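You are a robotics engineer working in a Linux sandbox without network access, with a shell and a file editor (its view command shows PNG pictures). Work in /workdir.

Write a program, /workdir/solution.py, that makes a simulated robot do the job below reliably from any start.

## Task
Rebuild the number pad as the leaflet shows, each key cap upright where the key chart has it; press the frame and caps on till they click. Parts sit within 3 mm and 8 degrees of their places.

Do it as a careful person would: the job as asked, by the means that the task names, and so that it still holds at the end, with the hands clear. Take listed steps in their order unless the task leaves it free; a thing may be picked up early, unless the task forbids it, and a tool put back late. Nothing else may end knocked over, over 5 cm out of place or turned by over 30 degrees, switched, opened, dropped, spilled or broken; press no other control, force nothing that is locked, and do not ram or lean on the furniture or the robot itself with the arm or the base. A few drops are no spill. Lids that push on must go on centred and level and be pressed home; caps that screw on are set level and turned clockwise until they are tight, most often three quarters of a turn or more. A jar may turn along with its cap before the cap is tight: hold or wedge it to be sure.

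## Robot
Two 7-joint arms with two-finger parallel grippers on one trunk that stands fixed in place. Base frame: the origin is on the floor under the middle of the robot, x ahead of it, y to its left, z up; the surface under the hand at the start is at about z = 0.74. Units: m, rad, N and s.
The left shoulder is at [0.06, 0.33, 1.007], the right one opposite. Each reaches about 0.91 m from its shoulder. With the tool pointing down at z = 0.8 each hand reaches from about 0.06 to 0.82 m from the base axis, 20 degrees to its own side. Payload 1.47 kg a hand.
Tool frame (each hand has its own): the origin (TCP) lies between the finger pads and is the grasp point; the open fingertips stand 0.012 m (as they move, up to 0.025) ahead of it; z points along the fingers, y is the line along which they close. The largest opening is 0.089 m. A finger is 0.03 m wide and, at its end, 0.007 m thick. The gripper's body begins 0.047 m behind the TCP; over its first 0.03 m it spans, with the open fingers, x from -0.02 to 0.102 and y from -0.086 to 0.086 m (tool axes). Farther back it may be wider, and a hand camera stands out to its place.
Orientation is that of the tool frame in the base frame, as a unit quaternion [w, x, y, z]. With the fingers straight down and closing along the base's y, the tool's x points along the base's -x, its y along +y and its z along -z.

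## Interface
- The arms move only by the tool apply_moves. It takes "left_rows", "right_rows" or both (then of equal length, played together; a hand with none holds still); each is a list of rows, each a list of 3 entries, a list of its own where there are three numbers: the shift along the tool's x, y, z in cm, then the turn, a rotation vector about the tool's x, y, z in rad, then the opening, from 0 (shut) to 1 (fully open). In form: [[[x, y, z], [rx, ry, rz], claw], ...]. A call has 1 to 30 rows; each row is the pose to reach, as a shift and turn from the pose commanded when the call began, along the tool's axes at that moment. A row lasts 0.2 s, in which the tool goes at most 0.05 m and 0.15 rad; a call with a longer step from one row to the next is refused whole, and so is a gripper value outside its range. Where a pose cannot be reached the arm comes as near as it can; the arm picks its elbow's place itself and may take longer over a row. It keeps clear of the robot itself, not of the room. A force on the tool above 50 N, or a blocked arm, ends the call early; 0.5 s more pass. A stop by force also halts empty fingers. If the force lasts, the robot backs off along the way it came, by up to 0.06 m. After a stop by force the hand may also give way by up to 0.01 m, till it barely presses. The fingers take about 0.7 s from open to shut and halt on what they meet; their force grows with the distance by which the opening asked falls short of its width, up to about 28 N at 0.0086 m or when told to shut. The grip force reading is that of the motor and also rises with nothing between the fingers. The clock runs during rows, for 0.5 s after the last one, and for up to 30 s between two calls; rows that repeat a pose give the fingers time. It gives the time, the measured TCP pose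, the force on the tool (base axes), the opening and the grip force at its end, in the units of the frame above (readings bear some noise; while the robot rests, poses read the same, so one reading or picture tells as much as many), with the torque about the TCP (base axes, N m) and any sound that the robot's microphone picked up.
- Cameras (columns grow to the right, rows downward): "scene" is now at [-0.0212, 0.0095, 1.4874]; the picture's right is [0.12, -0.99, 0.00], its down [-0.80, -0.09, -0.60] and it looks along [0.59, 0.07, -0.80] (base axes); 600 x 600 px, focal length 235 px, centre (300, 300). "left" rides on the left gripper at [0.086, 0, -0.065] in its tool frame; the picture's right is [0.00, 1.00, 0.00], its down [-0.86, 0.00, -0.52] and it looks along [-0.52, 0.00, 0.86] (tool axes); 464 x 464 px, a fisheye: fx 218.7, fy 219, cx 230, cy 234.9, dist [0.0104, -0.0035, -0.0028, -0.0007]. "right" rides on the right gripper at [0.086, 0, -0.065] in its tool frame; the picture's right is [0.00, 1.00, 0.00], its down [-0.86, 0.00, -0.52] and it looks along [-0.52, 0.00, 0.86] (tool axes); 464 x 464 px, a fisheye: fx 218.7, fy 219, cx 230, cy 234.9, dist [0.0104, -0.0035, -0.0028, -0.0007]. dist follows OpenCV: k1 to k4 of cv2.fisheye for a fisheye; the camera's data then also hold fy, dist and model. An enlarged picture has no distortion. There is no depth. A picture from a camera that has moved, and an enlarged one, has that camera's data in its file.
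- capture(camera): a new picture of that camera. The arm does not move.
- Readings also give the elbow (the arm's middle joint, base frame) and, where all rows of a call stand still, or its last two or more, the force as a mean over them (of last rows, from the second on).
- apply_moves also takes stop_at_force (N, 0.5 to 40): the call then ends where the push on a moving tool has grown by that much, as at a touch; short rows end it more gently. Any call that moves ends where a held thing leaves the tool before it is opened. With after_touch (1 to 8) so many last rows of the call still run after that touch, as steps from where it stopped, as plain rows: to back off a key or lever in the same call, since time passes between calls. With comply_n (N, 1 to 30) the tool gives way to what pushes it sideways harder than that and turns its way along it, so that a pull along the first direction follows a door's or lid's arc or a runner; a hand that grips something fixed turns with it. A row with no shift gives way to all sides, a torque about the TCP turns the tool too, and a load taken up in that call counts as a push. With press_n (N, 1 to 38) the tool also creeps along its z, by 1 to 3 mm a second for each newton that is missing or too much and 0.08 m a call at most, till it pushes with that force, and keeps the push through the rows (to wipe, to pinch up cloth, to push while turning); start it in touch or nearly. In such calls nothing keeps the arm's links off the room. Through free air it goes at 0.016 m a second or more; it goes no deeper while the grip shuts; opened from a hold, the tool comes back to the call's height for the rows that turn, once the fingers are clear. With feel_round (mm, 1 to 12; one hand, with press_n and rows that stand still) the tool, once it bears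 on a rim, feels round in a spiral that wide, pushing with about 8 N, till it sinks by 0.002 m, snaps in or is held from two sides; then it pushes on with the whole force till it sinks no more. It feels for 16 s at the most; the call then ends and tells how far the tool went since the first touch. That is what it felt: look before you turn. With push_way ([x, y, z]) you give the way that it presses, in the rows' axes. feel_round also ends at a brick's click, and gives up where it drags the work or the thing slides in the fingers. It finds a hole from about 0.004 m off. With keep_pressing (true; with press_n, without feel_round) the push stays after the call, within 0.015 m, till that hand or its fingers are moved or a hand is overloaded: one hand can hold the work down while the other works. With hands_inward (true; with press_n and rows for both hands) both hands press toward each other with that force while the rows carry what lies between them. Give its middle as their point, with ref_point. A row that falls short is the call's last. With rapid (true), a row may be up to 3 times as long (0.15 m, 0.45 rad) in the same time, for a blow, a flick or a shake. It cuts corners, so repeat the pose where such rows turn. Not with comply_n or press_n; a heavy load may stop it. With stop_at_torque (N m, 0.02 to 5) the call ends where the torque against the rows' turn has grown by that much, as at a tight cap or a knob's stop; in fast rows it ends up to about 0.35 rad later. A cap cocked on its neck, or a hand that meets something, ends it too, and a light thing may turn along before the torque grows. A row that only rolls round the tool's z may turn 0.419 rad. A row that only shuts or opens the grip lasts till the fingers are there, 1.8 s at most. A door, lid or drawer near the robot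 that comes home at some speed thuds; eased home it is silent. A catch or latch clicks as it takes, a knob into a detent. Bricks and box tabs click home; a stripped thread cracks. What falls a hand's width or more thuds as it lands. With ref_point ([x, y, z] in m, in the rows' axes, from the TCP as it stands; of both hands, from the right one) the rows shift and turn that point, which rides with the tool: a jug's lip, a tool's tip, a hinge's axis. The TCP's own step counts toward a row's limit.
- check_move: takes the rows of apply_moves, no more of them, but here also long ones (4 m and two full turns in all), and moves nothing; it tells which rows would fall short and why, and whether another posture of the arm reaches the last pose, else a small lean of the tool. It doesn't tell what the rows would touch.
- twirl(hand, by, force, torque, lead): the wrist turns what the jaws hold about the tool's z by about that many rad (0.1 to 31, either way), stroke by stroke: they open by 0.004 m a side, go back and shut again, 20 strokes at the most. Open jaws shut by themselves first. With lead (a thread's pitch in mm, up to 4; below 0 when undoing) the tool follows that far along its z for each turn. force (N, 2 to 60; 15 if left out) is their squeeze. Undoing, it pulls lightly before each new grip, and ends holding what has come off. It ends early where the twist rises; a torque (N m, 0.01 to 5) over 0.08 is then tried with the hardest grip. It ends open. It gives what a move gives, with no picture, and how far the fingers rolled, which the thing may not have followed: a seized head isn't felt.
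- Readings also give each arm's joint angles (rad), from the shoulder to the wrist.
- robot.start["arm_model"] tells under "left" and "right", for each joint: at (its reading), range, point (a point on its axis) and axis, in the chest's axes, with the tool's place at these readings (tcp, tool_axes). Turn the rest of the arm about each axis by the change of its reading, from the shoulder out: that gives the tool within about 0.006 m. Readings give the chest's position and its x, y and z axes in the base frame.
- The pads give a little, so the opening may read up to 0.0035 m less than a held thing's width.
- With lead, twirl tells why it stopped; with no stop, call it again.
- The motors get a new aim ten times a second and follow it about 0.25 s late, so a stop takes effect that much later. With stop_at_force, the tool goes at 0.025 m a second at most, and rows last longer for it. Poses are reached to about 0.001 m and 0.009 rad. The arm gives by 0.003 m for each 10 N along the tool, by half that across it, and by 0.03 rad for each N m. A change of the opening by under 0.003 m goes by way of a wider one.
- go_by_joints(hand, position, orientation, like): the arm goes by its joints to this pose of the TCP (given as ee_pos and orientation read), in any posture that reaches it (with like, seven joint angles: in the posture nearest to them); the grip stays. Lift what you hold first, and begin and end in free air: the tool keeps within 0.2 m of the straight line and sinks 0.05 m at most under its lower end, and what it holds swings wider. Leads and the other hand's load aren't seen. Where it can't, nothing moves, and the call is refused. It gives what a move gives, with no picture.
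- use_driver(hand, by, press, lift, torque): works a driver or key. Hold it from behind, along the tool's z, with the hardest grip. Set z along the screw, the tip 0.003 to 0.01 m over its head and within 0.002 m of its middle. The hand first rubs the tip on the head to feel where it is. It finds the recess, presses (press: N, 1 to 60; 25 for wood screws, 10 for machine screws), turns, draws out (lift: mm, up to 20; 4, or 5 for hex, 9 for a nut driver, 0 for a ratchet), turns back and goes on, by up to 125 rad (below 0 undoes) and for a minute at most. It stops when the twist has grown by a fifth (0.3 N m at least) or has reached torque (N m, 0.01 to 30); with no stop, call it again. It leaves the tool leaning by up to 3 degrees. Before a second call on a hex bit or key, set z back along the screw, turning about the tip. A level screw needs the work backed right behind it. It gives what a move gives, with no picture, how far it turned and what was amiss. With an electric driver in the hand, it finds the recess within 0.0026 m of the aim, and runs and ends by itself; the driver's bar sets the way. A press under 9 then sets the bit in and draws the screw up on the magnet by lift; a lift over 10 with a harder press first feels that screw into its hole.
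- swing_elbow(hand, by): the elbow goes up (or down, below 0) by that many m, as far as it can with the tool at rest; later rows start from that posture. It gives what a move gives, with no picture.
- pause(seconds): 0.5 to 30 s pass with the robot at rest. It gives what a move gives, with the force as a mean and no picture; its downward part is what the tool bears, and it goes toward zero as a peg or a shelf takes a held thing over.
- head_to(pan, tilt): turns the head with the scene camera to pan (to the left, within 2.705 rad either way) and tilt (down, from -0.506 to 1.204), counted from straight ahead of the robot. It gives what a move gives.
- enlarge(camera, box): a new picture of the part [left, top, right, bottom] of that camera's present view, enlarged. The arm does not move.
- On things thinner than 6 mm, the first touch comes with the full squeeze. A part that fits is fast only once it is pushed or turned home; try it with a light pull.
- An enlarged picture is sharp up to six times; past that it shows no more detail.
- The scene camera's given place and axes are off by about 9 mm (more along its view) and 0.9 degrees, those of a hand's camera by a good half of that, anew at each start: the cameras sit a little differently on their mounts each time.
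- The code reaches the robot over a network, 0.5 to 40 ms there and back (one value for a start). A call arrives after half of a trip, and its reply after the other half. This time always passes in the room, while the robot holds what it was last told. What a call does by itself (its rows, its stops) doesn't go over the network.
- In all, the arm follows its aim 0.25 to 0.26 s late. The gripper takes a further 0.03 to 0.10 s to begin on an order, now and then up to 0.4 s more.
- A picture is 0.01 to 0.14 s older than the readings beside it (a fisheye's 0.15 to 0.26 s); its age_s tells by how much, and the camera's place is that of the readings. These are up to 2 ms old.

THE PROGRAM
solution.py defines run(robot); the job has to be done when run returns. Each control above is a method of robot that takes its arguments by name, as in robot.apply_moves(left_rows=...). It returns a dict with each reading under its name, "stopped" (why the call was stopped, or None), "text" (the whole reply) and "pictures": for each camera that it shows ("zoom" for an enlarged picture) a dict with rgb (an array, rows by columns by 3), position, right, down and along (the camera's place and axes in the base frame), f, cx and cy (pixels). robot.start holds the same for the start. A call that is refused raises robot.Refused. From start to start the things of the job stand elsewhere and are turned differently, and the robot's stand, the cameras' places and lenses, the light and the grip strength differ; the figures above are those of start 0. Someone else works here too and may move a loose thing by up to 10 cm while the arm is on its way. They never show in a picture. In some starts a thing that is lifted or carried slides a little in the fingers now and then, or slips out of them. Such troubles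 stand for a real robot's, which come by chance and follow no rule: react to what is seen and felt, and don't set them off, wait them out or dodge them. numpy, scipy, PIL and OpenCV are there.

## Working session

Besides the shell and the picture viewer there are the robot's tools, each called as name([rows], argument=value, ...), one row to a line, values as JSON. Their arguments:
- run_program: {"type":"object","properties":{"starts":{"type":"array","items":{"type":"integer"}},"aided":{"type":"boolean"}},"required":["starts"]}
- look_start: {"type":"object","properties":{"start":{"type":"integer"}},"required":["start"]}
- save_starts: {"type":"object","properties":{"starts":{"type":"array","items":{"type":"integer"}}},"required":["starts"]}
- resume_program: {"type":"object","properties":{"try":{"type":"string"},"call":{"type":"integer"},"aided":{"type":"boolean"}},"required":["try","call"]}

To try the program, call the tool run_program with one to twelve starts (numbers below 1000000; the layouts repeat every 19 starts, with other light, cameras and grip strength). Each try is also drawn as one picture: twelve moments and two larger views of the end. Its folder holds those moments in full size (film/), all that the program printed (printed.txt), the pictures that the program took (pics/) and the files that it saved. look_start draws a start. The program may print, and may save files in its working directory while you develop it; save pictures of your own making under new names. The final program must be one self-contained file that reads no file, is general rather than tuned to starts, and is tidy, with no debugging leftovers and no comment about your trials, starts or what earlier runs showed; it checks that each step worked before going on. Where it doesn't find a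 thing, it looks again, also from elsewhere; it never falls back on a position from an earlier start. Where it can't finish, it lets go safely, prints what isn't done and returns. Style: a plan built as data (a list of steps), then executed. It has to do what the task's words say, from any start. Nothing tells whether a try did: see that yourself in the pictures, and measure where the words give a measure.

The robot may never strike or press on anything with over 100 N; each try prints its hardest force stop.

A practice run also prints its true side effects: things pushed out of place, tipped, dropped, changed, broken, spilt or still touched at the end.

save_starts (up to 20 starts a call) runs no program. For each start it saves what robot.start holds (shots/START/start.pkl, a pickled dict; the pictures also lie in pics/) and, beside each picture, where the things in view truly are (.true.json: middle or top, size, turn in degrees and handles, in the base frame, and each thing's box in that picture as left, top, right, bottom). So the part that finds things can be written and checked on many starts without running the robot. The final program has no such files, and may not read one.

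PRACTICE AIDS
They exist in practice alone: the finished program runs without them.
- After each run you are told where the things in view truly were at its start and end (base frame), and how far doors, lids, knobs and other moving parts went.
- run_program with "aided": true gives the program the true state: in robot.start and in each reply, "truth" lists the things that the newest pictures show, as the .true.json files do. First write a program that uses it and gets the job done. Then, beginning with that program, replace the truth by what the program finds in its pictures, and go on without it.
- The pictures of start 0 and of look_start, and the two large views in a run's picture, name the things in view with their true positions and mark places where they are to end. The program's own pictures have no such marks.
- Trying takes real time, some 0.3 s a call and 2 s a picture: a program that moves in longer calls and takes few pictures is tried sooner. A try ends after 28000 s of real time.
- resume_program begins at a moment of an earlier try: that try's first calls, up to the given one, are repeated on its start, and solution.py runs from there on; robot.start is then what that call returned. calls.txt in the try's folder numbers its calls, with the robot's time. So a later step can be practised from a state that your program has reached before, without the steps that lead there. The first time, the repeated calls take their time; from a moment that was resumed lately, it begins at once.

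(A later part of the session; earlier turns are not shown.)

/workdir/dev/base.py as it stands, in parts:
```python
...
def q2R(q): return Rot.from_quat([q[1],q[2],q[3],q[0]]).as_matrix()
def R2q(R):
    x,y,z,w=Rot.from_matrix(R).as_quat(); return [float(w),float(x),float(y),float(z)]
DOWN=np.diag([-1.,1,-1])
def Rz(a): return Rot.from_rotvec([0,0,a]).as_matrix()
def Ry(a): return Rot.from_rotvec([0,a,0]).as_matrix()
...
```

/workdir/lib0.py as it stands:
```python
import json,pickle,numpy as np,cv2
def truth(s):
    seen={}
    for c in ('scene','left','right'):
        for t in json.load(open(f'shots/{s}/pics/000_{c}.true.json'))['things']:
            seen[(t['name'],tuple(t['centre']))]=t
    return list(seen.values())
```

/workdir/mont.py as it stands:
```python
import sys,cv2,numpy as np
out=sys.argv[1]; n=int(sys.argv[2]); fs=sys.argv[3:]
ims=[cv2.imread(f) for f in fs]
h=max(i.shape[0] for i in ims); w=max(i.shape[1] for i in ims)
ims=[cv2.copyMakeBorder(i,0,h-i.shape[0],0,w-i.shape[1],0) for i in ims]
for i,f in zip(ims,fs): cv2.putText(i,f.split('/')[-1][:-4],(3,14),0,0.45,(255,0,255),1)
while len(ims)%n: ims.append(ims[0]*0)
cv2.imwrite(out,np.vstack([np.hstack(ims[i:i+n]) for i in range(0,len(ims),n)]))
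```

View /tmp/m.png

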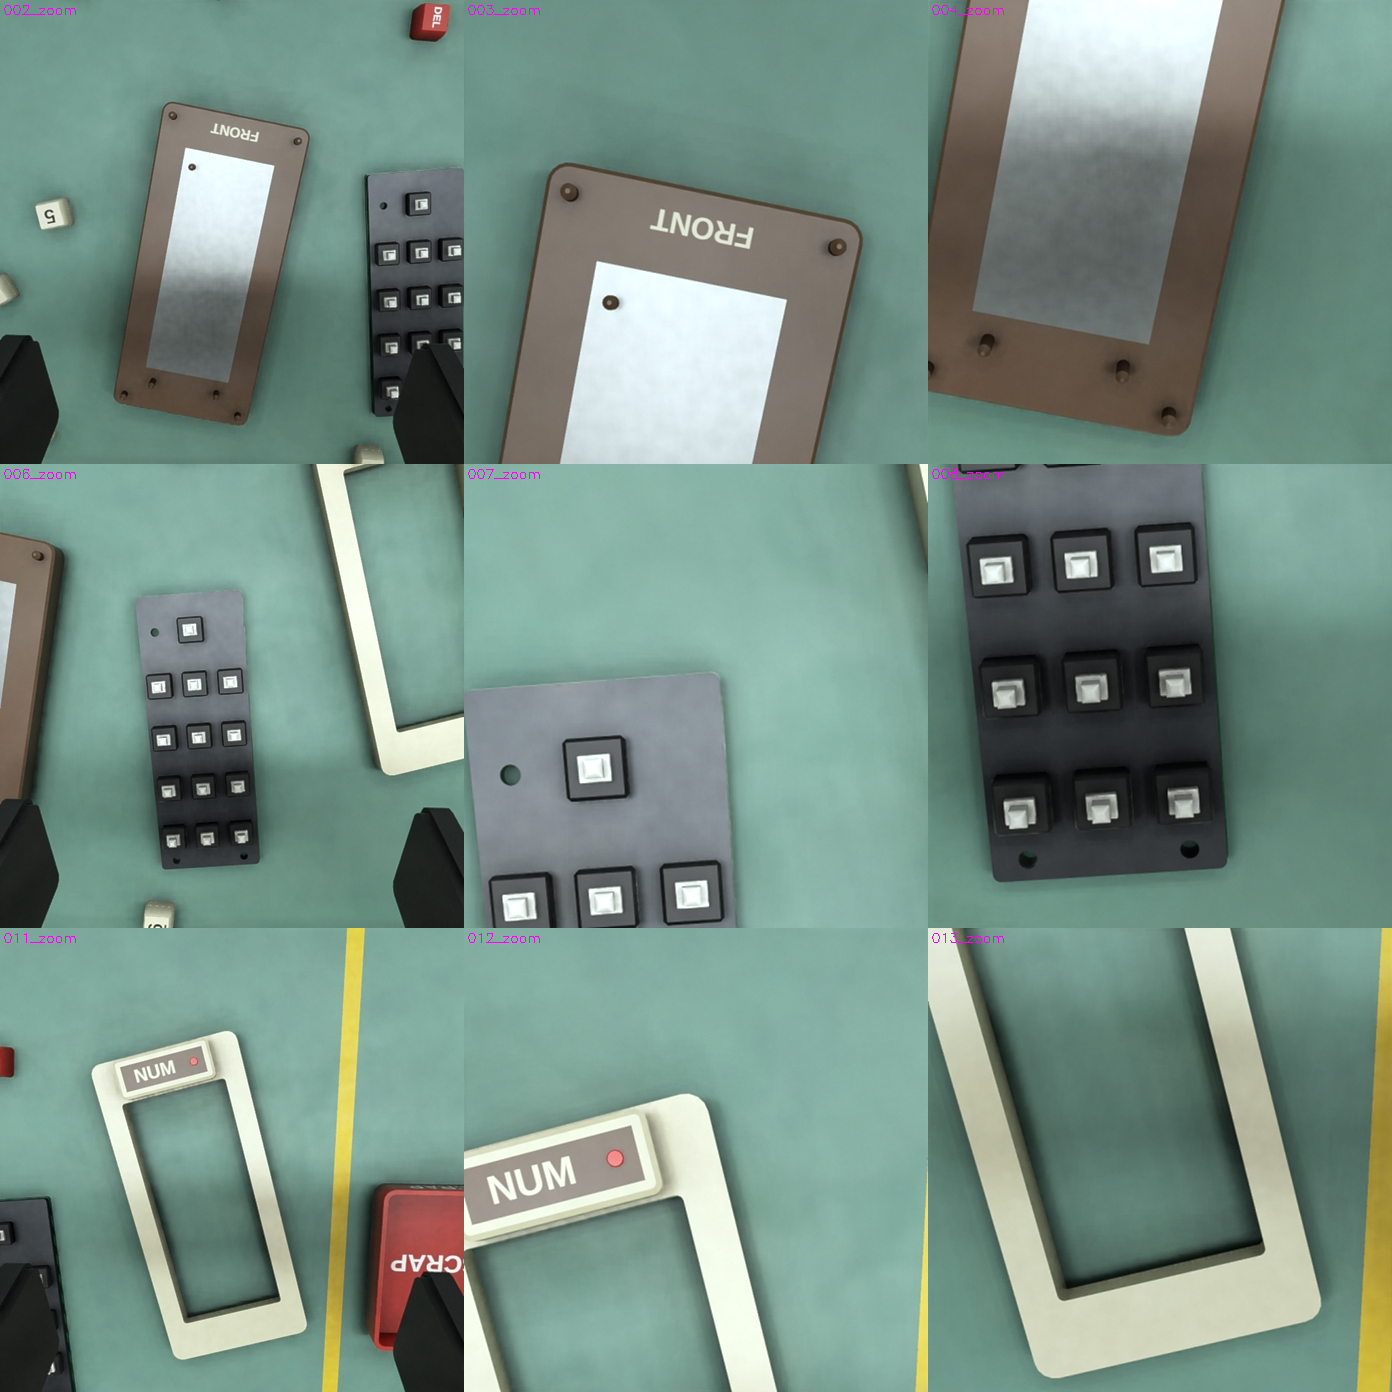

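View /tmp/m2.png

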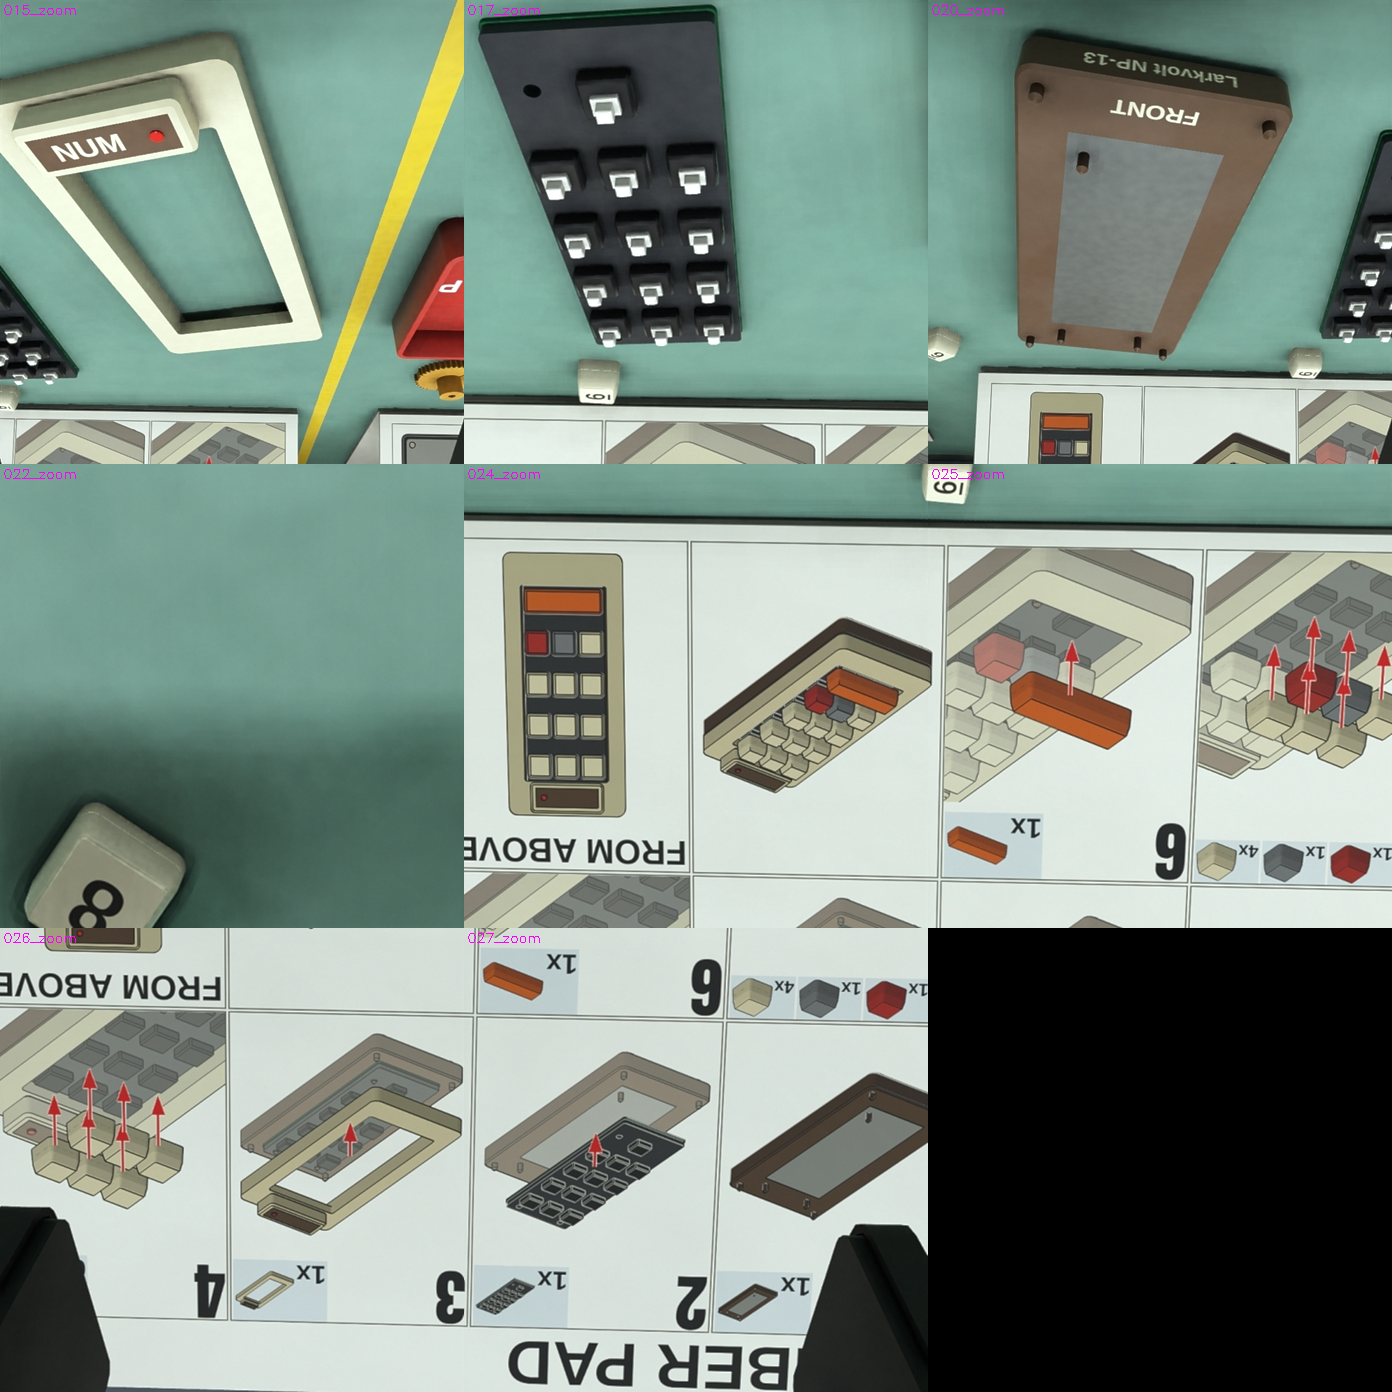

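```bash
cd /workdir; cat > /tmp/a.py <<'E'
import sys; sys.path.insert(0,'/workdir'); sys.path.insert(0,'/workdir/dev')
from lib0 import *
from base import *
np.set_printoptions(precision=4,suppress=True,linewidth=200)
for s in range(19):
    d=pickle.load(open(f'shots/{s}/start.pkl','rb'))
    out=[]
    for h in ('left','right'):
        p=d['pictures'][h]; R=q2R(d[h+'_orientation'])
        m=d['arm_model'][h]
        out+=[R.T@(p['position']-d[h+'_ee_pos']), np.array(m['tcp'])+d['chest position']-d[h+'_ee_pos']]
    T=truth(s)
    c=np.array([t['centre'] for t in T if t['name']=='key cap'])
    dl=np.hypot(c[:,0]-.06,c[:,1]-.33); dr=np.hypot(c[:,0]-.06,c[:,1]+.33)
    print(s,*out, np.sort(np.minimum(dl,dr))[-4:].round(3), d['right_elbow'][1])
E
python3 /tmp/a.py
python3 -c "
import pickle,cv2,numpy as np
ims=[pickle.load(open(f'shots/{s}/start.pkl','rb'))['pictures']['right']['rgb'] for s in range(19)]
ims.append(ims[0]*0)
cv2.imwrite('/tmp/m.png',cv2.resize(np.vstack([np.hstack([j[::-1,::-1] for j in ims[i:i+5]]) for i in range(0,20,5)])[...,::-1],None,fx=0.8,fy=0.8,interpolation=cv2.INTER_AREA))
"
```

```text
0 [ 0.0862  0.0009 -0.0654] [ 0.0001 -0.0002 -0.0001] [ 0.0866 -0.0002 -0.0635] [ 0.0001 -0.0002 -0.    ] [0.641 0.672 0.707 0.721] -0.3671
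1 [ 0.0863 -0.0008 -0.0654] [ 0.0001 -0.0002 -0.0001] [ 0.0861  0.0003 -0.0637] [-0.0001 -0.0001  0.0001] [0.724 0.729 0.766 0.8  ] -0.3639
2 [ 0.0866 -0.0007 -0.0656] [ 0.     -0.0002  0.    ] [ 0.0861 -0.0001 -0.0637] [ 0.     -0.0001 -0.0002] [0.521 0.56  0.609 0.634] -0.2493
3 [ 0.0866  0.0007 -0.0658] [-0.0001 -0.0003  0.0001] [ 0.0868 -0.0004 -0.0635] [ 0.     -0.0004 -0.    ] [0.776 0.789 0.8   0.804] -0.3604
4 [ 0.0868 -0.0007 -0.0657] [0.0001 0.     0.    ] [ 0.086   0.0001 -0.0635] [ 0.0001 -0.0002 -0.0001] [0.599 0.627 0.646 0.747] -0.4169
5 [ 0.0855 -0.0008 -0.0661] [ 0.0001 -0.0001  0.0002] [ 0.0864  0.0007 -0.0632] [-0.0001  0.0001  0.0001] [0.63  0.63  0.639 0.667] -0.3567
6 [ 0.086  -0.0008 -0.0658] [ 0.     -0.0003  0.0001] [ 0.0862  0.0004 -0.0634] [-0.0002  0.     -0.0002] [0.588 0.601 0.678 0.741] -0.419
7 [ 0.0868  0.0001 -0.0655] [ 0.     -0.0002  0.    ] [ 0.086  -0.0004 -0.0638] [-0.0002 -0.0002 -0.    ] [0.585 0.615 0.708 0.727] -0.4093
8 [ 0.0861  0.0008 -0.0658] [0.     0.0001 0.0001] [ 0.0869 -0.0001 -0.0632] [0.0001 0.     0.    ] [0.677 0.697 0.726 0.744] -0.369
9 [ 0.0856  0.0002 -0.0654] [-0.0001 -0.0001  0.    ] [ 0.0863  0.0005 -0.0637] [-0.0001  0.0001  0.    ] [0.62  0.659 0.697 0.699] -0.4113
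10 [ 0.0855  0.0003 -0.0658] [-0.0001 -0.0003 -0.0001] [ 0.0864  0.0002 -0.0634] [-0.0001 -0.0004  0.    ] [0.694 0.7   0.718 0.723] -0.1515
11 [ 0.0868  0.0005 -0.0655] [ 0.0004  0.     -0.0002] [ 0.0864 -0.0004 -0.0634] [-0.     -0.     -0.0001] [0.659 0.689 0.699 0.742] -0.3618
12 [ 0.0857 -0.0004 -0.0658] [0.0003 0.0001 0.0001] [ 0.086   0.0007 -0.0631] [0.0002 0.0001 0.    ] [0.706 0.731 0.757 0.777] -0.3603
13 [ 0.0868  0.001  -0.0659] [-0.0002  0.      0.0001] [ 0.0864 -0.0004 -0.0632] [0.     0.     0.0002] [0.595 0.639 0.646 0.692] -0.3648
14 [ 0.0869  0.     -0.0656] [-0.0001  0.0002  0.    ] [ 0.0861 -0.0006 -0.0637] [ 0.     -0.0001 -0.    ] [0.634 0.654 0.685 0.711] -0.3571
15 [ 0.0861 -0.0005 -0.0656] [-0.0001  0.0001 -0.0001] [ 0.0861  0.0003 -0.0634] [ 0.     -0.     -0.0001] [0.607 0.635 0.636 0.699] -0.1928
16 [ 0.0875 -0.0008 -0.0657] [-0.0001 -0.0004 -0.0001] [ 0.0858 -0.0006 -0.0631] [-0.0001 -0.0003  0.0001] [0.619 0.638 0.694 0.728] -0.1533
17 [ 0.0869 -0.0001 -0.0655] [-0.0001  0.      0.0002] [ 0.0862 -0.0007 -0.0636] [-0.0002  0.      0.0002] [0.725 0.761 0.792 0.818] -0.3943
18 [ 0.0865 -0.001  -0.0657] [ 0.     -0.0005  0.0001] [ 0.0859 -0.0004 -0.0635] [-0.0002 -0.0006  0.0002] [0.64  0.649 0.697 0.717] -0.3654
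```

View /tmp/m.png

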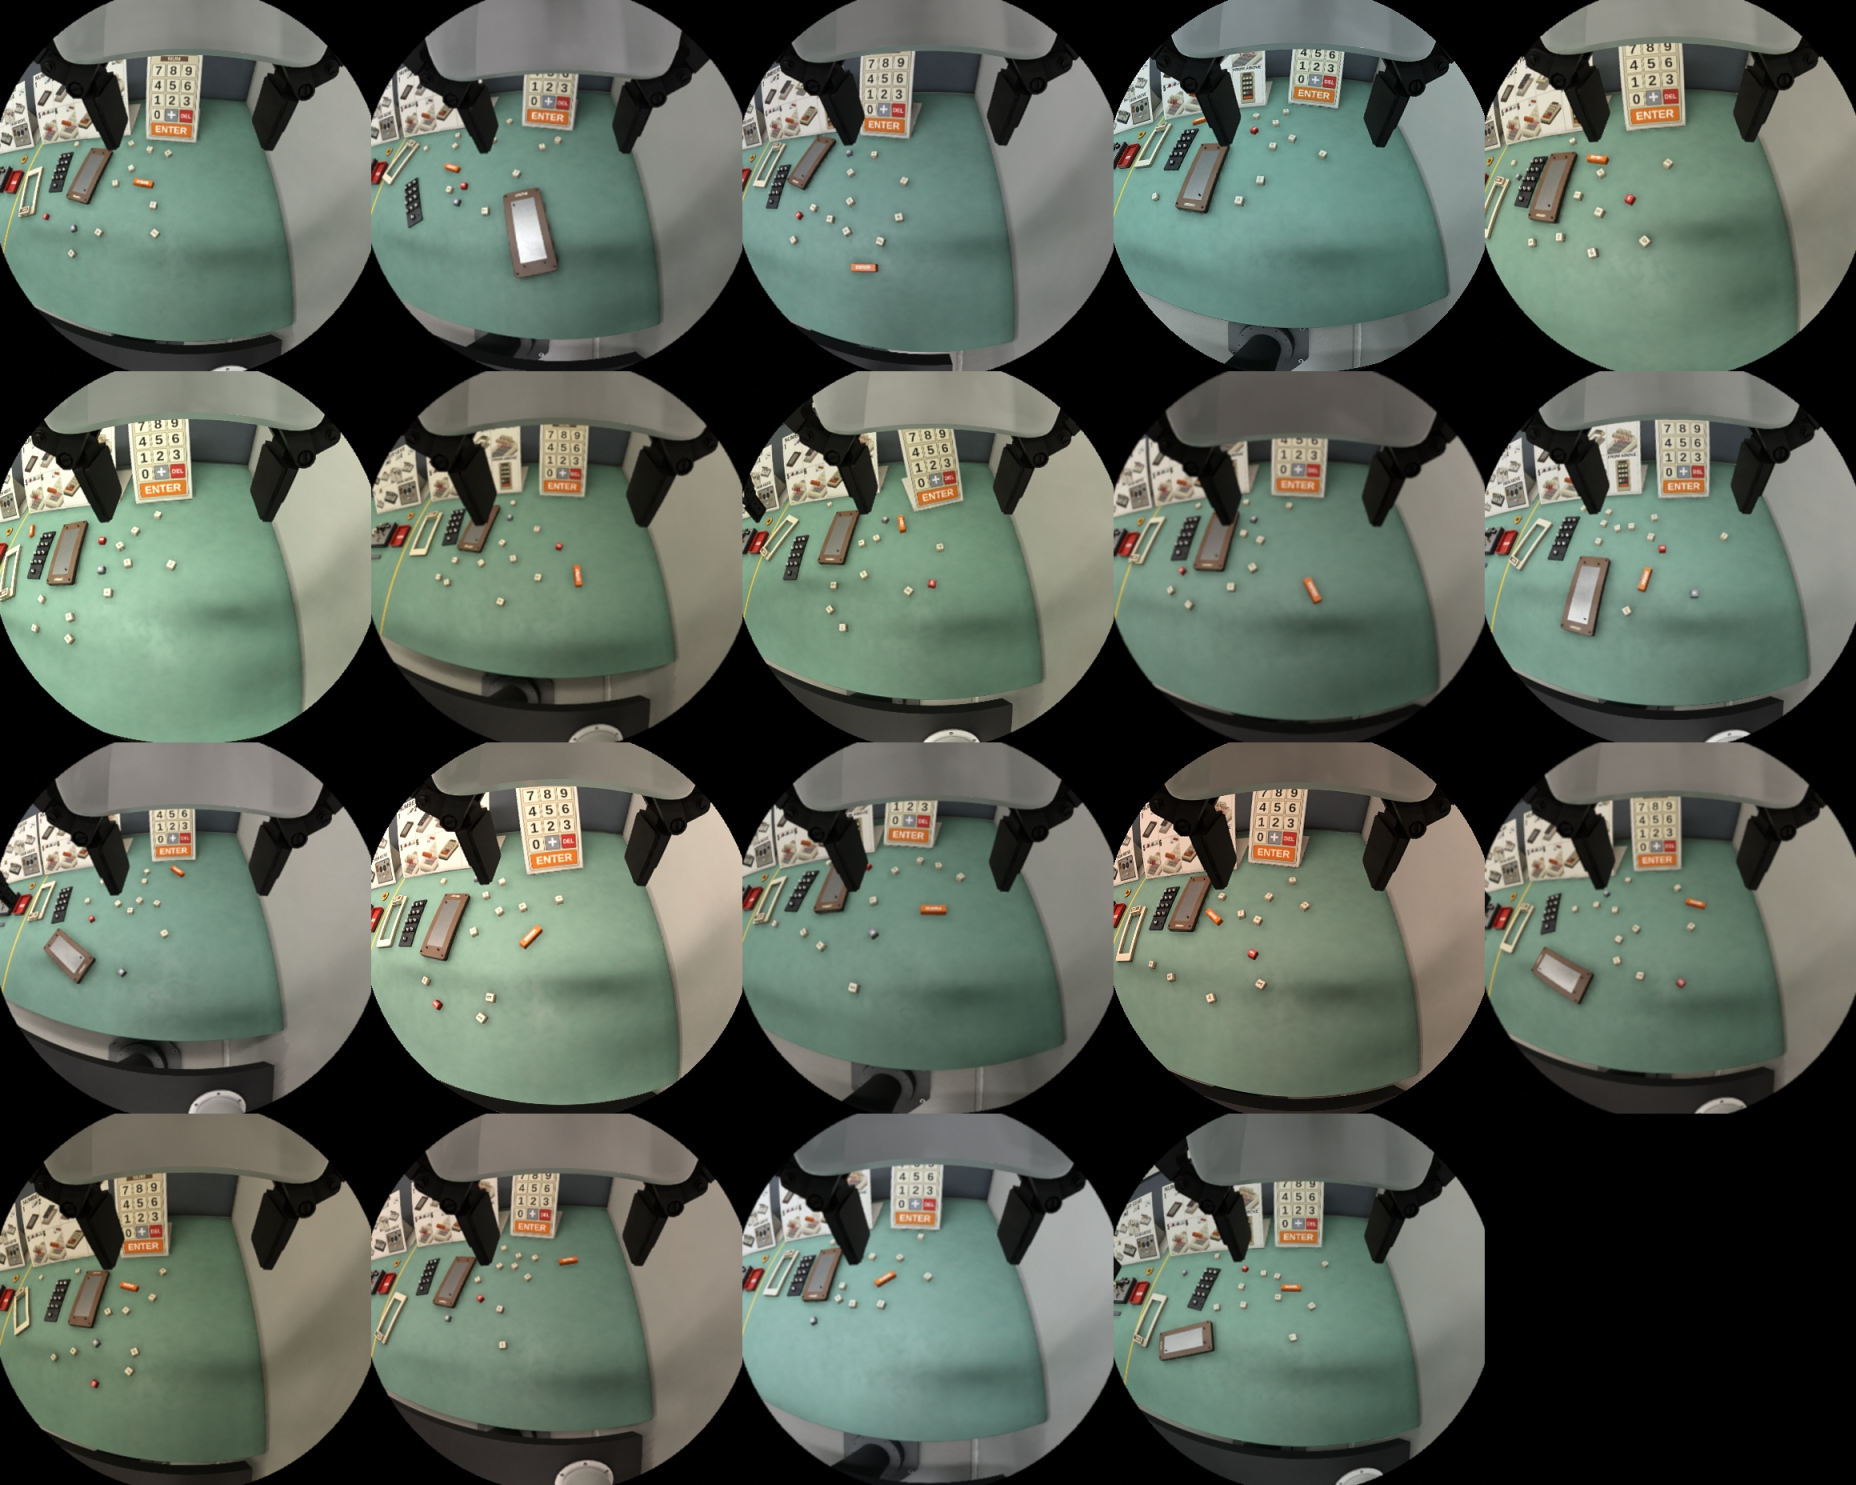

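```bash
cd /workdir; cat >> dev/base.py <<'E'
class Kin:
    def __init__(s,start,h):
        m=start['arm_model'][h]; C=np.array(start['chest axes']).T; c=np.array(start['chest position'])
        s.at=np.array(m['at']); s.lim=np.array(m['range'])
        s.pt=np.array(m['point'])@C.T+c; s.ax=np.array(m['axis'])@C.T; s.ax/=np.linalg.norm(s.ax,axis=1)[:,None]
        s.tcp=C@np.array(m['tcp'])+c; s.R0=C@np.array(m['tool_axes']).T
        s.K=[np.array([[0,-a[2],a[1]],[a[2],0,-a[0]],[-a[1],a[0],0]]) for a in s.ax]
    def fk(s,q):
        R=np.eye(3); t=np.zeros(3); P=[];A=[]
        for i in range(7):
            P.append(R@s.pt[i]+t); A.append(R@s.ax[i])
            d=q[i]-s.at[i]; K=s.K[i]; Q=np.eye(3)+np.sin(d)*K+(1-np.cos(d))*K@K
            t=t+R@(s.pt[i]-Q@s.pt[i]); R=R@Q
        return R@s.tcp+t,R@s.R0,np.array(P),np.array(A)
    def ik(s,p,R,q0,it=80):
        q=np.array(q0,float)
        for _ in range(it):
            t,Q,P,A=s.fk(q)
            e=np.r_[p-t,0.3*Rot.from_matrix(R@Q.T).as_rotvec()]
            if np.linalg.norm(e)<1e-4: return q
            J=np.vstack([np.cross(A,t-P).T,0.3*A.T])
            dq=J.T@np.linalg.solve(J@J.T+1e-4*np.eye(6),e)
            dq*=min(1,0.4/np.abs(dq).max())
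            q=q+dq
            q[6]=(q[6]+np.pi)%(2*np.pi)-np.pi
            q[:6]=np.clip(q[:6],s.lim[:6,0]+.05,s.lim[:6,1]-.05)
        return None
def rays(pic,uv):
    uv=np.asarray(uv,float)
    x=(uv[...,0]-pic['cx'])/pic['f']; y=(uv[...,1]-pic['cy'])/pic.get('fy',pic['f'])
    if pic.get('model')=='fisheye':
        td=np.hypot(x,y)+1e-12; th=td.copy(); k=pic['dist']
        for _ in range(5): th=td/(1+k[0]*th**2+k[1]*th**4+k[2]*th**6+k[3]*th**8)
        d=np.stack([x/td*np.sin(th),y/td*np.sin(th),np.cos(th)],-1)
    else: d=np.stack([x,y,np.ones_like(x)],-1)
    return d@np.array([pic['right'],pic['down'],pic['along']])
def onplane(pic,uv,z):
    d=rays(pic,uv); return pic['position']+d*((z-pic['position'][2])/d[...,2:3])
def project(pic,X):
    d=(np.asarray(X)-pic['position'])@np.array([pic['right'],pic['down'],pic['along']]).T
    if pic.get('model')=='fisheye':
        r=np.hypot(d[...,0],d[...,1])+1e-12; th=np.arctan2(r,d[...,2]); k=pic['dist']
        s=th*(1+k[0]*th**2+k[1]*th**4+k[2]*th**6+k[3]*th**8)/r
    else: s=1/np.maximum(d[...,2],1e-6)
    return np.stack([pic['cx']+pic['f']*s*d[...,0],pic['cy']+pic.get('fy',pic['f'])*s*d[...,1]],-1)
E
cat > /tmp/a.py <<'E'
import sys; sys.path.insert(0,'/workdir'); sys.path.insert(0,'/workdir/dev')
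from lib0 import *
from base import *
np.set_printoptions(precision=4,suppress=True,linewidth=200)
ims=[]
for s in range(19):
    d=pickle.load(open(f'shots/{s}/start.pkl','rb'))
    p=d['pictures']['right']
    xs=np.arange(1.15,0.05,-0.003); ys=np.arange(0.55,-0.75,-0.003)
    X=np.stack([*np.meshgrid(xs,ys,indexing='ij'),np.full((len(xs),len(ys)),0.74)],-1)
    uv=project(p,X).astype(np.float32)
    im=cv2.remap(p['rgb'],uv[...,0],uv[...,1],cv2.INTER_LINEAR)
    f=im.astype(float)+1
    g=(f[...,1]/f[...,0]>1.13)&(f[...,1]>40)
    out=[]
    for x in (0.35,0.55,0.75):
        i=np.argmin(abs(xs-x)); j=np.argmin(abs(ys+0.37))
        while j<len(ys)-1 and g[i,j:j+3].any(): j+=1
        out.append(ys[j])
    print(s,np.array(out),d['right_ee_pos'],d['right_elbow'],d['right_joint angles'])
    ims.append(im)
k=Kin(d,'left'); 
for h in ('left','right'):
    k=Kin(d,h); t,R,P,A=k.fk(np.zeros(7)); print(t,R,P,A,sep='\n')
E
python3 /tmp/a.py
```

```text
0 [-0.497 -0.497 -0.494] [0.4331, -0.244, 1.0739] [0.0229, -0.3671, 1.3031] [0.517, -0.337, -0.243, 2.063, -0.08, 1.407, -2.84]
1 [-0.485 -0.485 -0.449] [0.4673, -0.2742, 1.0273] [0.0491, -0.3639, 1.3028] [0.62, -0.253, -0.433, 2.105, -0.11, 1.269, -2.911]
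2 [-0.59  -0.593 -0.596] [0.4512, -0.4128, 1.0397] [0.0558, -0.2493, 1.2943] [-1.056, -0.374, 0.721, 2.103, 0.25, 1.333, 2.71]
3 [-0.497 -0.494 -0.371] [0.4709, -0.1767, 0.991] [0.0944, -0.3604, 1.3008] [1.257, -0.183, -0.846, 2.1, -0.148, 1.168, -2.665]
4 [-0.545 -0.545 -0.494] [0.5047, -0.2956, 0.9929] [0.1003, -0.4169, 1.29] [1.44, -0.337, -1.23, 2.059, -0.339, 1.218, -2.793]
5 [-0.497 -0.497 -0.467] [0.4768, -0.2636, 1.0098] [0.0626, -0.3567, 1.304] [0.616, -0.202, -0.422, 2.114, -0.089, 1.215, -2.909]
6 [-0.542 -0.545 -0.509] [0.392, -0.2462, 1.0861] [0.0049, -0.419, 1.2831] [0.82, -0.517, -0.426, 2.133, -0.206, 1.489, -2.681]
7 [-0.551 -0.551 -0.371] [0.4024, -0.2936, 1.0475] [-0.0064, -0.4093, 1.2858] [0.667, -0.52, -0.442, 2.243, -0.218, 1.381, -2.822]
8 [-0.491 -0.491 -0.38 ] [0.425, -0.1828, 1.0179] [0.0411, -0.369, 1.3024] [0.742, -0.3, -0.316, 2.185, -0.098, 1.243, -2.672]
9 [-0.545 -0.545 -0.428] [0.4109, -0.2129, 1.0449] [0.0332, -0.4113, 1.2915] [0.955, -0.436, -0.518, 2.178, -0.216, 1.353, -2.616]
10 [-0.494 -0.494 -0.494] [0.3801, -0.2638, 1.0748] [-0.0192, -0.1515, 1.23] [-0.97, -0.838, 0.75, 2.173, 0.534, 1.641, 2.772]
11 [-0.497 -0.5   -0.473] [0.4585, -0.2473, 1.0115] [0.0486, -0.3618, 1.3036] [0.653, -0.258, -0.405, 2.159, -0.106, 1.223, -2.845]
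12 [-0.491 -0.494 -0.398] [0.4748, -0.2225, 0.9836] [0.0823, -0.3603, 1.304] [0.967, -0.188, -0.67, 2.15, -0.129, 1.143, -2.782]
13 [-0.488 -0.485 -0.443] [0.4345, -0.2437, 1.0129] [0.0268, -0.3648, 1.3009] [0.522, -0.325, -0.26, 2.225, -0.087, 1.232, -2.838]
14 [-0.497 -0.494 -0.476] [0.4032, -0.2268, 1.0702] [-0.0036, -0.3571, 1.2991] [0.351, -0.408, -0.049, 2.143, -0.019, 1.407, -2.831]
15 [-0.497 -0.497 -0.497] [0.4449, -0.3182, 1.0759] [0.0429, -0.1928, 1.2719] [-1.136, -0.579, 0.873, 2.028, 0.433, 1.517, 2.765]
16 [-0.494 -0.491 -0.491] [0.3711, -0.2758, 1.0706] [-0.0281, -0.1533, 1.229] [-0.944, -0.85, 0.712, 2.217, 0.515, 1.628, 2.747]
17 [-0.551 -0.551 -0.53 ] [0.4797, -0.2971, 1.0271] [0.0642, -0.3943, 1.3006] [1.002, -0.298, -0.819, 2.07, -0.225, 1.286, -2.871]
18 [-0.497 -0.497 -0.443] [0.4187, -0.197, 1.0807] [0.0284, -0.3654, 1.3024] [0.616, -0.335, -0.216, 2.044, -0.072, 1.426, -2.721]
[-0.0413  0.3299  1.8894]
[[-1.      0.0003 -0.0001]
 [-0.0003 -1.      0.    ]
 [-0.0001  0.      1.    ]]
[[ 0.0598  0.3299  1.0071]
 [ 0.0598  0.3299  1.0071]
 [ 0.0597  0.3299  1.3001]
 [ 0.1122  0.33    1.3001]
 [ 0.0347  0.3299  1.6426]
 [ 0.0347  0.3299  1.6426]
 [-0.0413  0.3299  1.7396]]
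[[ 0.      0.     -1.    ]
 [-0.0005  1.      0.    ]
 [ 0.0001  0.     -1.    ]
 [-0.0004  1.      0.    ]
 [ 0.0001  0.     -1.    ]
 [-0.0003  1.     -0.    ]
 [ 0.0001 -0.     -1.    ]]
[-0.041  -0.3302  1.8894]
[[-1.      0.0004 -0.0001]
 [-0.0004 -1.     -0.    ]
 [-0.0001 -0.      1.    ]]
[[ 0.06   -0.3301  1.0071]
 [ 0.06   -0.3301  1.0071]
 [ 0.0601 -0.3301  1.3001]
 [ 0.1125 -0.3301  1.3001]
 [ 0.035  -0.3301  1.6426]
 [ 0.035  -0.3301  1.6426]
 [-0.041  -0.3302  1.7396]]
[[ 0.      0.      1.    ]
 [-0.0005  1.      0.    ]
 [-0.0001 -0.      1.    ]
 [-0.0004  1.      0.    ]
 [-0.     -0.      1.    ]
 [-0.0004  1.      0.    ]
 [-0.0001 -0.      1.    ]]
```

```bash
cd /workdir; cat >> dev/base.py <<'E'
import time as _time
np.set_printoptions(precision=4,suppress=True,linewidth=220)
CAM=np.array([0.086,0,-0.065])
def B(n,cx=230,cy=235): return [cx-n/2,cy-n/2,cx+n/2,cy+n/2]
class Hand:
    def __init__(s,robot,h):
        s.r=robot; s.h=h; s.o=robot.start; s.g=1.0; s.k=Kin(robot.start,h)
    p=property(lambda s:np.array(s.o[s.h+'_ee_pos']))
    R=property(lambda s:q2R(s.o[s.h+'_orientation']))
    q=property(lambda s:np.array(s.o[s.h+'_joint angles']))
    F=property(lambda s:np.array(s.o[s.h+'_wrist_force']))
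    gap=property(lambda s:s.o[s.h+'_finger_gap'])
    def go(s,p=None,R=None,g=None,step=0.045,rstep=0.14,hold=0,**kw):
        p=s.p if p is None else np.array(p,float); R=s.R if R is None else R; s.g=s.g if g is None else g
        d=s.R.T@(p-s.p); w=Rot.from_matrix(s.R.T@R).as_rotvec()
        n=max(1,int(np.ceil(max(np.linalg.norm(d)/step,np.linalg.norm(w)/rstep))))
        rows=[[list(map(float,d*100*i/n)),list(map(float,w*i/n)),float(s.g)] for i in range(1,n+1)]
        rows+=[rows[-1]]*hold
        s.o=s.r.apply_moves(**{s.h+'_rows':rows},**kw)
        return s.o
    def jump(s,p,R,like=None):
        kw={} if like is None else dict(like=[float(v) for v in like])
        s.o=s.r.go_by_joints(hand=s.h,position=[float(v) for v in p],orientation=R2q(R),**kw); return s.o
    def err(s,p,R): return np.r_[(s.p-p)*1000,Rot.from_matrix(s.R@R.T).as_rotvec()*1000].round(1)
    def zoom(s,X,half):
        c=s.p+s.R@CAM; Rc=s.R@np.array([[0,1,0],[-.856,0,-.517],[-.517,0,.856]]).T
        pic=dict(position=c,right=Rc[:,0],down=Rc[:,1],along=Rc[:,2],f=218.7,cx=230,cy=235,model='fisheye',dist=[.0104,-.0035,-.0028,-.0007])
        u,v=project(pic,X); n=max(78,2*half/np.linalg.norm(X-c)*218.7)
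        o=s.r.enlarge(camera=s.h,box=[float(a) for a in B(n,u,v)])
        z=o['pictures']['zoom']; z['tcp']=s.p; z['R']=s.R; z['q']=s.q; z['box']=B(n,u,v); z['hand']=s.h
        return z
def extra(o):
    return [l for l in o['text'].split('\n') if not l.startswith(('left_','right_','chest','head','time','hardest','stops so'))]
E
cat dev/base.py > solution.py; cat >> solution.py <<'E'
def run(robot):
    L=Hand(robot,'left'); Q=Hand(robot,'right')
    R=Rz(0.5)@DOWN; p=np.array([0.35,-0.25,1.05])
    like=Q.k.ik(p,R,[-1,-0.8,0.75,2.17,0.5,1.6,2.7]); print(like)
    t=_time.time()
    try: o=Q.jump(p,R,like); print(o['time'],Q.q,Q.err(p,R),extra(o),_time.time()-t)
    except robot.Refused as e: print('refused',e)
    X=np.array([0.631,0.184,0.75]); pics=[]
    for yaw,tilt,dist,off in [(0,0,.2,0),(0.6,0,.16,0),(1.2,0.2,.2,0),(1.8,0,.2,0),(2.4,0.3,.25,0),(3.1,0,.2,0),(-2.4,0,.2,0),(-1.6,0.3,.2,0),(-1.0,0,.17,0),(-1.0,0,.3,0.),(-1.0,0,.2,0.06),(-1.0,0,.2,-0.06)]:
        R=Rz(yaw)@Ry(tilt)@DOWN
        p=X-R@np.array([-0.517,0,0.856])*dist-R@CAM+R[:,1]*off
        like=L.k.ik(p,R,L.q)
        t=_time.time()
        try: o=L.jump(p,R,like)
        except robot.Refused as e: print('refused',like,e); continue
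        print('J',o['time'],like,L.q,L.err(p,R),extra(o),round(_time.time()-t,2))
        o=L.go(p,R,hold=1); print('   ',o['time'],L.q,L.err(p,R))
        o=L.go(p,R,hold=1); print('   ',o['time'],L.q,L.err(p,R))
        t=_time.time()
        z=L.zoom(X,0.085); pics.append(z)
        print('    cam',L.R.T@(z['position']-L.p)*1000,round(_time.time()-t,2), 'fk',(L.k.fk(L.q)[0]-L.p)*1000)
    pickle.dump(pics,open('cal.pkl','wb'))
E
```

```text
(no output)
```

run_program(starts=[0])

```text
start 0: the program ran to its end; ended at 58 s after 49 calls; force stops 0; side effects: none; picture: runs/004_start0/film.png
truly, at the start (base frame, m): keypad case middle [0.614, 0.051, 0.753], turned -101.0 degrees; switch board middle [0.631, 0.184, 0.746], turned -85.0 degrees; top frame middle [0.549, 0.303, 0.752], turned 105.0 degrees; key cap middle [0.631, -0.082, 0.746], turned -151.0 degrees; key cap middle [0.376, 0.048, 0.746], turned -123.0 degrees; key cap middle [0.729, -0.062, 0.746], turned 35.0 degrees; key cap middle [0.441, -0.023, 0.746], turned 64.0 degrees; key cap middle [0.581, -0.043, 0.746], turned -78.0 degrees; key cap middle [0.746, 0.159, 0.746], turned 175.0 degrees; key cap middle [0.448, -0.167, 0.746], turned 141.0 degrees; key cap middle [0.701, -0.127, 0.746], turned -107.0 degrees; key cap middle [0.519, -0.158, 0.746], turned 81.0 degrees; key cap middle [0.684, -0.185, 0.746], turned 37.0 degrees; key cap middle [0.444, 0.059, 0.746], turned -155.0 degrees; key cap middle [0.467, 0.178, 0.746], turned -4.0 degrees; key cap middle [0.584, -0.123, 0.746], turned 78.0 degrees
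truly, at the end (base frame, m): keypad case middle [0.614, 0.051, 0.753], turned -101.0 degrees; switch board middle [0.631, 0.184, 0.746], turned -85.0 degrees; top frame middle [0.549, 0.303, 0.752], turned 105.0 degrees; key cap middle [0.631, -0.082, 0.746], turned -151.0 degrees; key cap middle [0.376, 0.048, 0.746], turned -123.0 degrees; key cap middle [0.729, -0.062, 0.746], turned 35.0 degrees; key cap middle [0.441, -0.023, 0.746], turned 64.0 degrees; key cap middle [0.581, -0.043, 0.746], turned -78.0 degrees; key cap middle [0.746, 0.159, 0.746], turned 175.0 degrees; key cap middle [0.448, -0.167, 0.746], turned 141.0 degrees; key cap middle [0.701, -0.127, 0.746], turned -107.0 degrees; key cap middle [0.519, -0.158, 0.746], turned 81.0 degrees; key cap middle [0.684, -0.185, 0.746], turned 37.0 degrees; key cap middle [0.444, 0.059, 0.746], turned -155.0 degrees; key cap middle [0.467, 0.178, 0.746], turned -4.0 degrees; key cap middle [0.584, -0.123, 0.746], turned 78.0 degrees
8 ] 1.0 fk [-0.1945 -0.756   0.2681]
J 39.6 [ 1.016   0.8862 -1.1045  1.5736  0.8311  1.2131  0.4927] [ 1.005  0.862 -1.075  1.58   0.803  1.196  0.508] [-0.6 -1.   0.4 -1.9 -0.7 -0.6] [] 1.72
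    41.3 [ 0.998  0.866 -1.072  1.576  0.805  1.196  0.504] [ 0.5  0.6 -0.7 -1.9 -0.7 -0.6]
    42.2 [ 1.005  0.866 -1.077  1.576  0.796  1.197  0.511] [-0.6  0.6  0.2  6.3  0.3  1.2]
    cam [ 86.8275  -0.2586 -65.9492] 0.88 fk [ 0.2046 -0.1453 -0.0361]
J 44.0 [ 1.197   1.0847 -1.2699  1.4982  0.7434  1.2945  1.4541] [ 1.187  1.054 -1.236  1.503  0.702  1.274  1.473] [-0.4  0.1  0.2  2.4 -0.   0.6] [] 1.06
    44.9 [ 1.185  1.054 -1.234  1.501  0.703  1.274  1.471] [ 0.4  0.5  0.3  1.  -1.  -2.4]
    45.8 [ 1.187  1.054 -1.234  1.501  0.703  1.272  1.473] [-0.2 -0.5 -0.5  1.  -1.  -2.4]
    cam [ 87.2425   0.2612 -65.3729] 1.0 fk [ 0.5686 -0.3973  0.526 ]
J 47.0 [ 1.12    1.0052 -1.2187  1.6355  0.9936  1.2396  1.8286] [ 1.108  0.984 -1.194  1.635  0.97   1.225  1.843] [-0.1  0.1  0.1 -3.5  1.9  5.6] [] 0.7
    47.9 [ 1.11   0.983 -1.194  1.637  0.969  1.223  1.833] [-0.3  0.  -0.  -1.8  1.  -6. ]
    48.8 [ 1.115  0.984 -1.197  1.641  0.969  1.216  1.84 ] [-0.1  0.2  0.2  4.3 -4.6  1.1]
    cam [ 86.7326   0.6534 -65.6003] 0.93 fk [ 0.4791 -0.2529  0.1216]
J 49.8 [ 1.2347  0.7727 -1.4231  1.7406  0.7869  1.3467  1.7911] [ 1.244  0.756 -1.419  1.754  0.775  1.325  1.799] [-0.4  0.1 -0.1 -0.3 -8.9  1.1] [] 0.8
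    50.7 [ 1.222  0.759 -1.405  1.731  0.771  1.346  1.803] [ 0.8 -0.3  0.4 -2.6  3.7  1.1]
    51.6 [ 1.229  0.761 -1.407  1.737  0.766  1.342  1.796] [-0.7  0.6 -0.6  6.5  7.8 -7.8]
    cam [ 86.7414   0.3362 -65.3614] 0.98 fk [ 0.1452 -0.7748 -0.1707]
J 52.8 [ 0.8968  0.9659 -1.1211  1.4536  0.8847  1.278   1.8324] [ 0.876  0.941 -1.08   1.45   0.846  1.265  1.845] [-0.5  0.2 -0.5 -0.6  7.2 -6. ] [] 1.04
    53.7 [ 0.883  0.939 -1.086  1.461  0.85   1.253  1.85 ] [ 0.2  0.2  0.7 -0.2 -4.5  2.9]
    54.6 [ 0.883  0.941 -1.084  1.459  0.85   1.251  1.852] [ 0.6 -0.9 -0.2 -0.2 -4.5  2.9]
    cam [ 86.9856   0.2409 -65.3222] 1.06 fk [ 0.2186  1.0441 -0.2895]
J 55.8 [ 1.3183  0.7627 -1.2193  1.8724  0.8082  1.1131  1.9252] [ 1.314  0.747 -1.208  1.878  0.796  1.098  1.934] [-0.2  0.1  0.2 -1.9 -3.5  2.9] [] 0.98
    56.7 [ 1.311  0.749 -1.206  1.873  0.794  1.103  1.934] [-0.  -0.4  0.1 -1.  -1.8  1.1]
    57.6 [ 1.306  0.752 -1.203  1.868  0.789  1.112  1.932] [-0.1  0.3 -0.2  3.8  7.  -6. ]
    cam [ 86.8059   0.2365 -65.2945] 0.94 fk [-0.2978  0.1271 -0.3809]
```

```bash
cd /workdir; head -30 runs/004_start0/printed.txt; grep cam runs/004_start0/printed.txt; ls runs/004_start0; python3 mont.py /tmp/m.png 4 runs/004_start0/pics/*zoom.png
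```

```text
[-0.7647 -0.881   0.6765  2.3152  0.5042  1.582   2.3553]
6.5 [-0.754 -0.873  0.674  2.316  0.497  1.576  2.368] [ 0.1  0.  -0.6 -0.5  1.9 -4.7] [] 4.1789774894714355
J 13.5 [ 0.9093  0.6007 -0.7837  1.739   0.491   1.0088  3.0852] [ 0.946  0.628 -0.838  1.73   0.538  1.03   3.058] [ 0.5 -0.5  0.4 -2.   2.   0. ] [] 5.56
    14.4 [ 0.949  0.627 -0.838  1.735  0.538  1.026  3.056] [-0.4 -0.5 -0.5 -2.   2.   0. ]
    15.3 [ 0.953  0.627 -0.841  1.74   0.534  1.019  3.06 ] [ 0.1  1.1 -0.5  4.  -4.   0. ]
    cam [ 86.4385   0.5615 -65.5446] 1.02 fk [-0.3518 -0.4001 -0.5996]
J 22.5 [ 0.9375  0.7862 -0.8832  1.6537  0.6868  1.0401 -2.7079] [ 0.881  0.74  -0.799  1.662  0.611  1.009 -2.67 ] [-0.4 -0.3  0.  -2.5  1.3 -3.3] [] 4.31
    23.4 [ 0.878  0.744 -0.798  1.656  0.613  1.011 -2.67 ] [ 0.5 -0.1  0.  -1.2  3.8 -1.4]
    24.3 [ 0.888  0.74  -0.803  1.665  0.607  1.    -2.658] [-0.1  0.2 -0.1  3.1 -3.2  4.9]
    cam [ 86.0537   0.5383 -65.78  ] 1.05 fk [ 0.2651 -0.0558  0.5608]
J 25.6 [ 0.8165  0.7243 -0.8524  1.5843  0.7723  1.2198 -2.1965] [ 0.792  0.707 -0.812  1.583  0.742  1.21  -2.176] [-0.2 -1.2  0.5  0.6  4.3  1.8] [] 1.17
    26.5 [ 0.796  0.7   -0.815  1.597  0.742  1.194 -2.183] [-0.4  1.2  0.1  0.  -5.7  1.1]
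    27.4 [ 0.785  0.71  -0.808  1.58   0.742  1.208 -2.178] [ 0.6 -0.2 -1.   0.5  4.2  0.1]
    cam [ 86.121    0.1072 -65.7216] 1.0 fk [0.0562 0.2345 0.1263]
J 29.0 [ 1.0001  0.7883 -0.9682  1.5945  0.6989  1.139  -1.4774] [ 0.967  0.754 -0.909  1.599  0.641  1.112 -1.443] [-0.1 -0.1 -0.2  5.6  0.6  1.8] [] 1.4
    29.9 [ 0.963  0.749 -0.906  1.602  0.644  1.112 -1.45 ] [ 0.1 -0.2  1.  -2.8 -0.3 -1. ]
    30.8 [ 0.962  0.75  -0.904  1.602  0.646  1.11  -1.45 ] [ 0.1  0.1 -0.5 -2.8 -0.3 -1. ]
    cam [ 85.4671  -0.2952 -65.6602] 1.01 fk [-0.1135 -0.2801  0.2925]
J 32.0 [ 1.1266  0.5238 -1.0547  1.8962  0.8382  0.8679 -1.0771] [ 1.087  0.487 -0.997  1.904  0.792  0.836 -1.049] [-0.1  0.1 -0.3 -1.5 -2.9  4.8] [] 0.84
    32.9 [ 1.087  0.489 -0.997  1.904  0.791  0.836 -1.051] [ 0.   0.1 -0.2 -0.4 -1.6  0.2]
    33.8 [ 1.077  0.49  -0.993  1.892  0.787  0.853 -1.054] [-0.2 -0.2  0.9 -0.9  4.7 -8.7]
    cam [ 86.1958  -0.9093 -65.5372] 0.97 fk [0.8515 0.2621 0.4251]
J 35.5 [ 0.9777  0.8565 -1.027   1.5405  0.7702  1.1908 -0.2347] [ 0.953  0.826 -0.977  1.543  0.726  1.166 -0.211] [ 0.5 -0.5  0.1 -0.  -2.  -0.4] [] 1.3
    36.4 [ 0.953  0.824 -0.979  1.546  0.724  1.166 -0.215] [ 0.   0.7  0.5 -0.  -2.  -0.4]
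    37.3 [ 0.953  0.824 -0.977  1.548  0.726  1.164 -0.215] [ 0.   0.5 -0.7 -0.  -2.  -0.4]
    cam [ 86.0856  -0.5117 -65.528 ] 1.0 fk [-0.1945 -0.756   0.2681]
J 39.6 [ 1.016   0.8862 -1.1045  1.5736  0.8311  1.2131  0.4927] [ 1.005  0.862 -1.075  1.58   0.803  1.196  0.508] [-0.6 -1.   0.4 -1.9 -0.7 -0.6] [] 1.72
    41.3 [ 0.998  0.866 -1.072  1.576  0.805  1.196  0.504] [ 0.5  0.6 -0.7 -1.9 -0.7 -0.6]
    42.2 [ 1.005  0.866 -1.077  1.576  0.796  1.197  0.511] [-0.6  0.6  0.2  6.3  0.3  1.2]
    cam [ 86.8275  -0.2586 -65.9492] 0.88 fk [ 0.2046 -0.1453 -0.0361]
    cam [ 86.4385   0.5615 -65.5446] 1.02 fk [-0.3518 -0.4001 -0.5996]
    cam [ 86.0537   0.5383 -65.78  ] 1.05 fk [ 0.2651 -0.0558  0.5608]
    cam [ 86.121    0.1072 -65.7216] 1.0 fk [0.0562 0.2345 0.1263]
    cam [ 85.4671  -0.2952 -65.6602] 1.01 fk [-0.1135 -0.2801  0.2925]
    cam [ 86.1958  -0.9093 -65.5372] 0.97 fk [0.8515 0.2621 0.4251]
    cam [ 86.0856  -0.5117 -65.528 ] 1.0 fk [-0.1945 -0.756   0.2681]
    cam [ 86.8275  -0.2586 -65.9492] 0.88 fk [ 0.2046 -0.1453 -0.0361]
    cam [ 87.2425   0.2612 -65.3729] 1.0 fk [ 0.5686 -0.3973  0.526 ]
    cam [ 86.7326   0.6534 -65.6003] 0.93 fk [ 0.4791 -0.2529  0.1216]
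    cam [ 86.7414   0.3362 -65.3614] 0.98 fk [ 0.1452 -0.7748 -0.1707]
    cam [ 86.9856   0.2409 -65.3222] 1.06 fk [ 0.2186  1.0441 -0.2895]
    cam [ 86.8059   0.2365 -65.2945] 0.94 fk [-0.2978  0.1271 -0.3809]
cal.pkl
calls.txt
film
film.png
pics
printed.txt
solution.py
```

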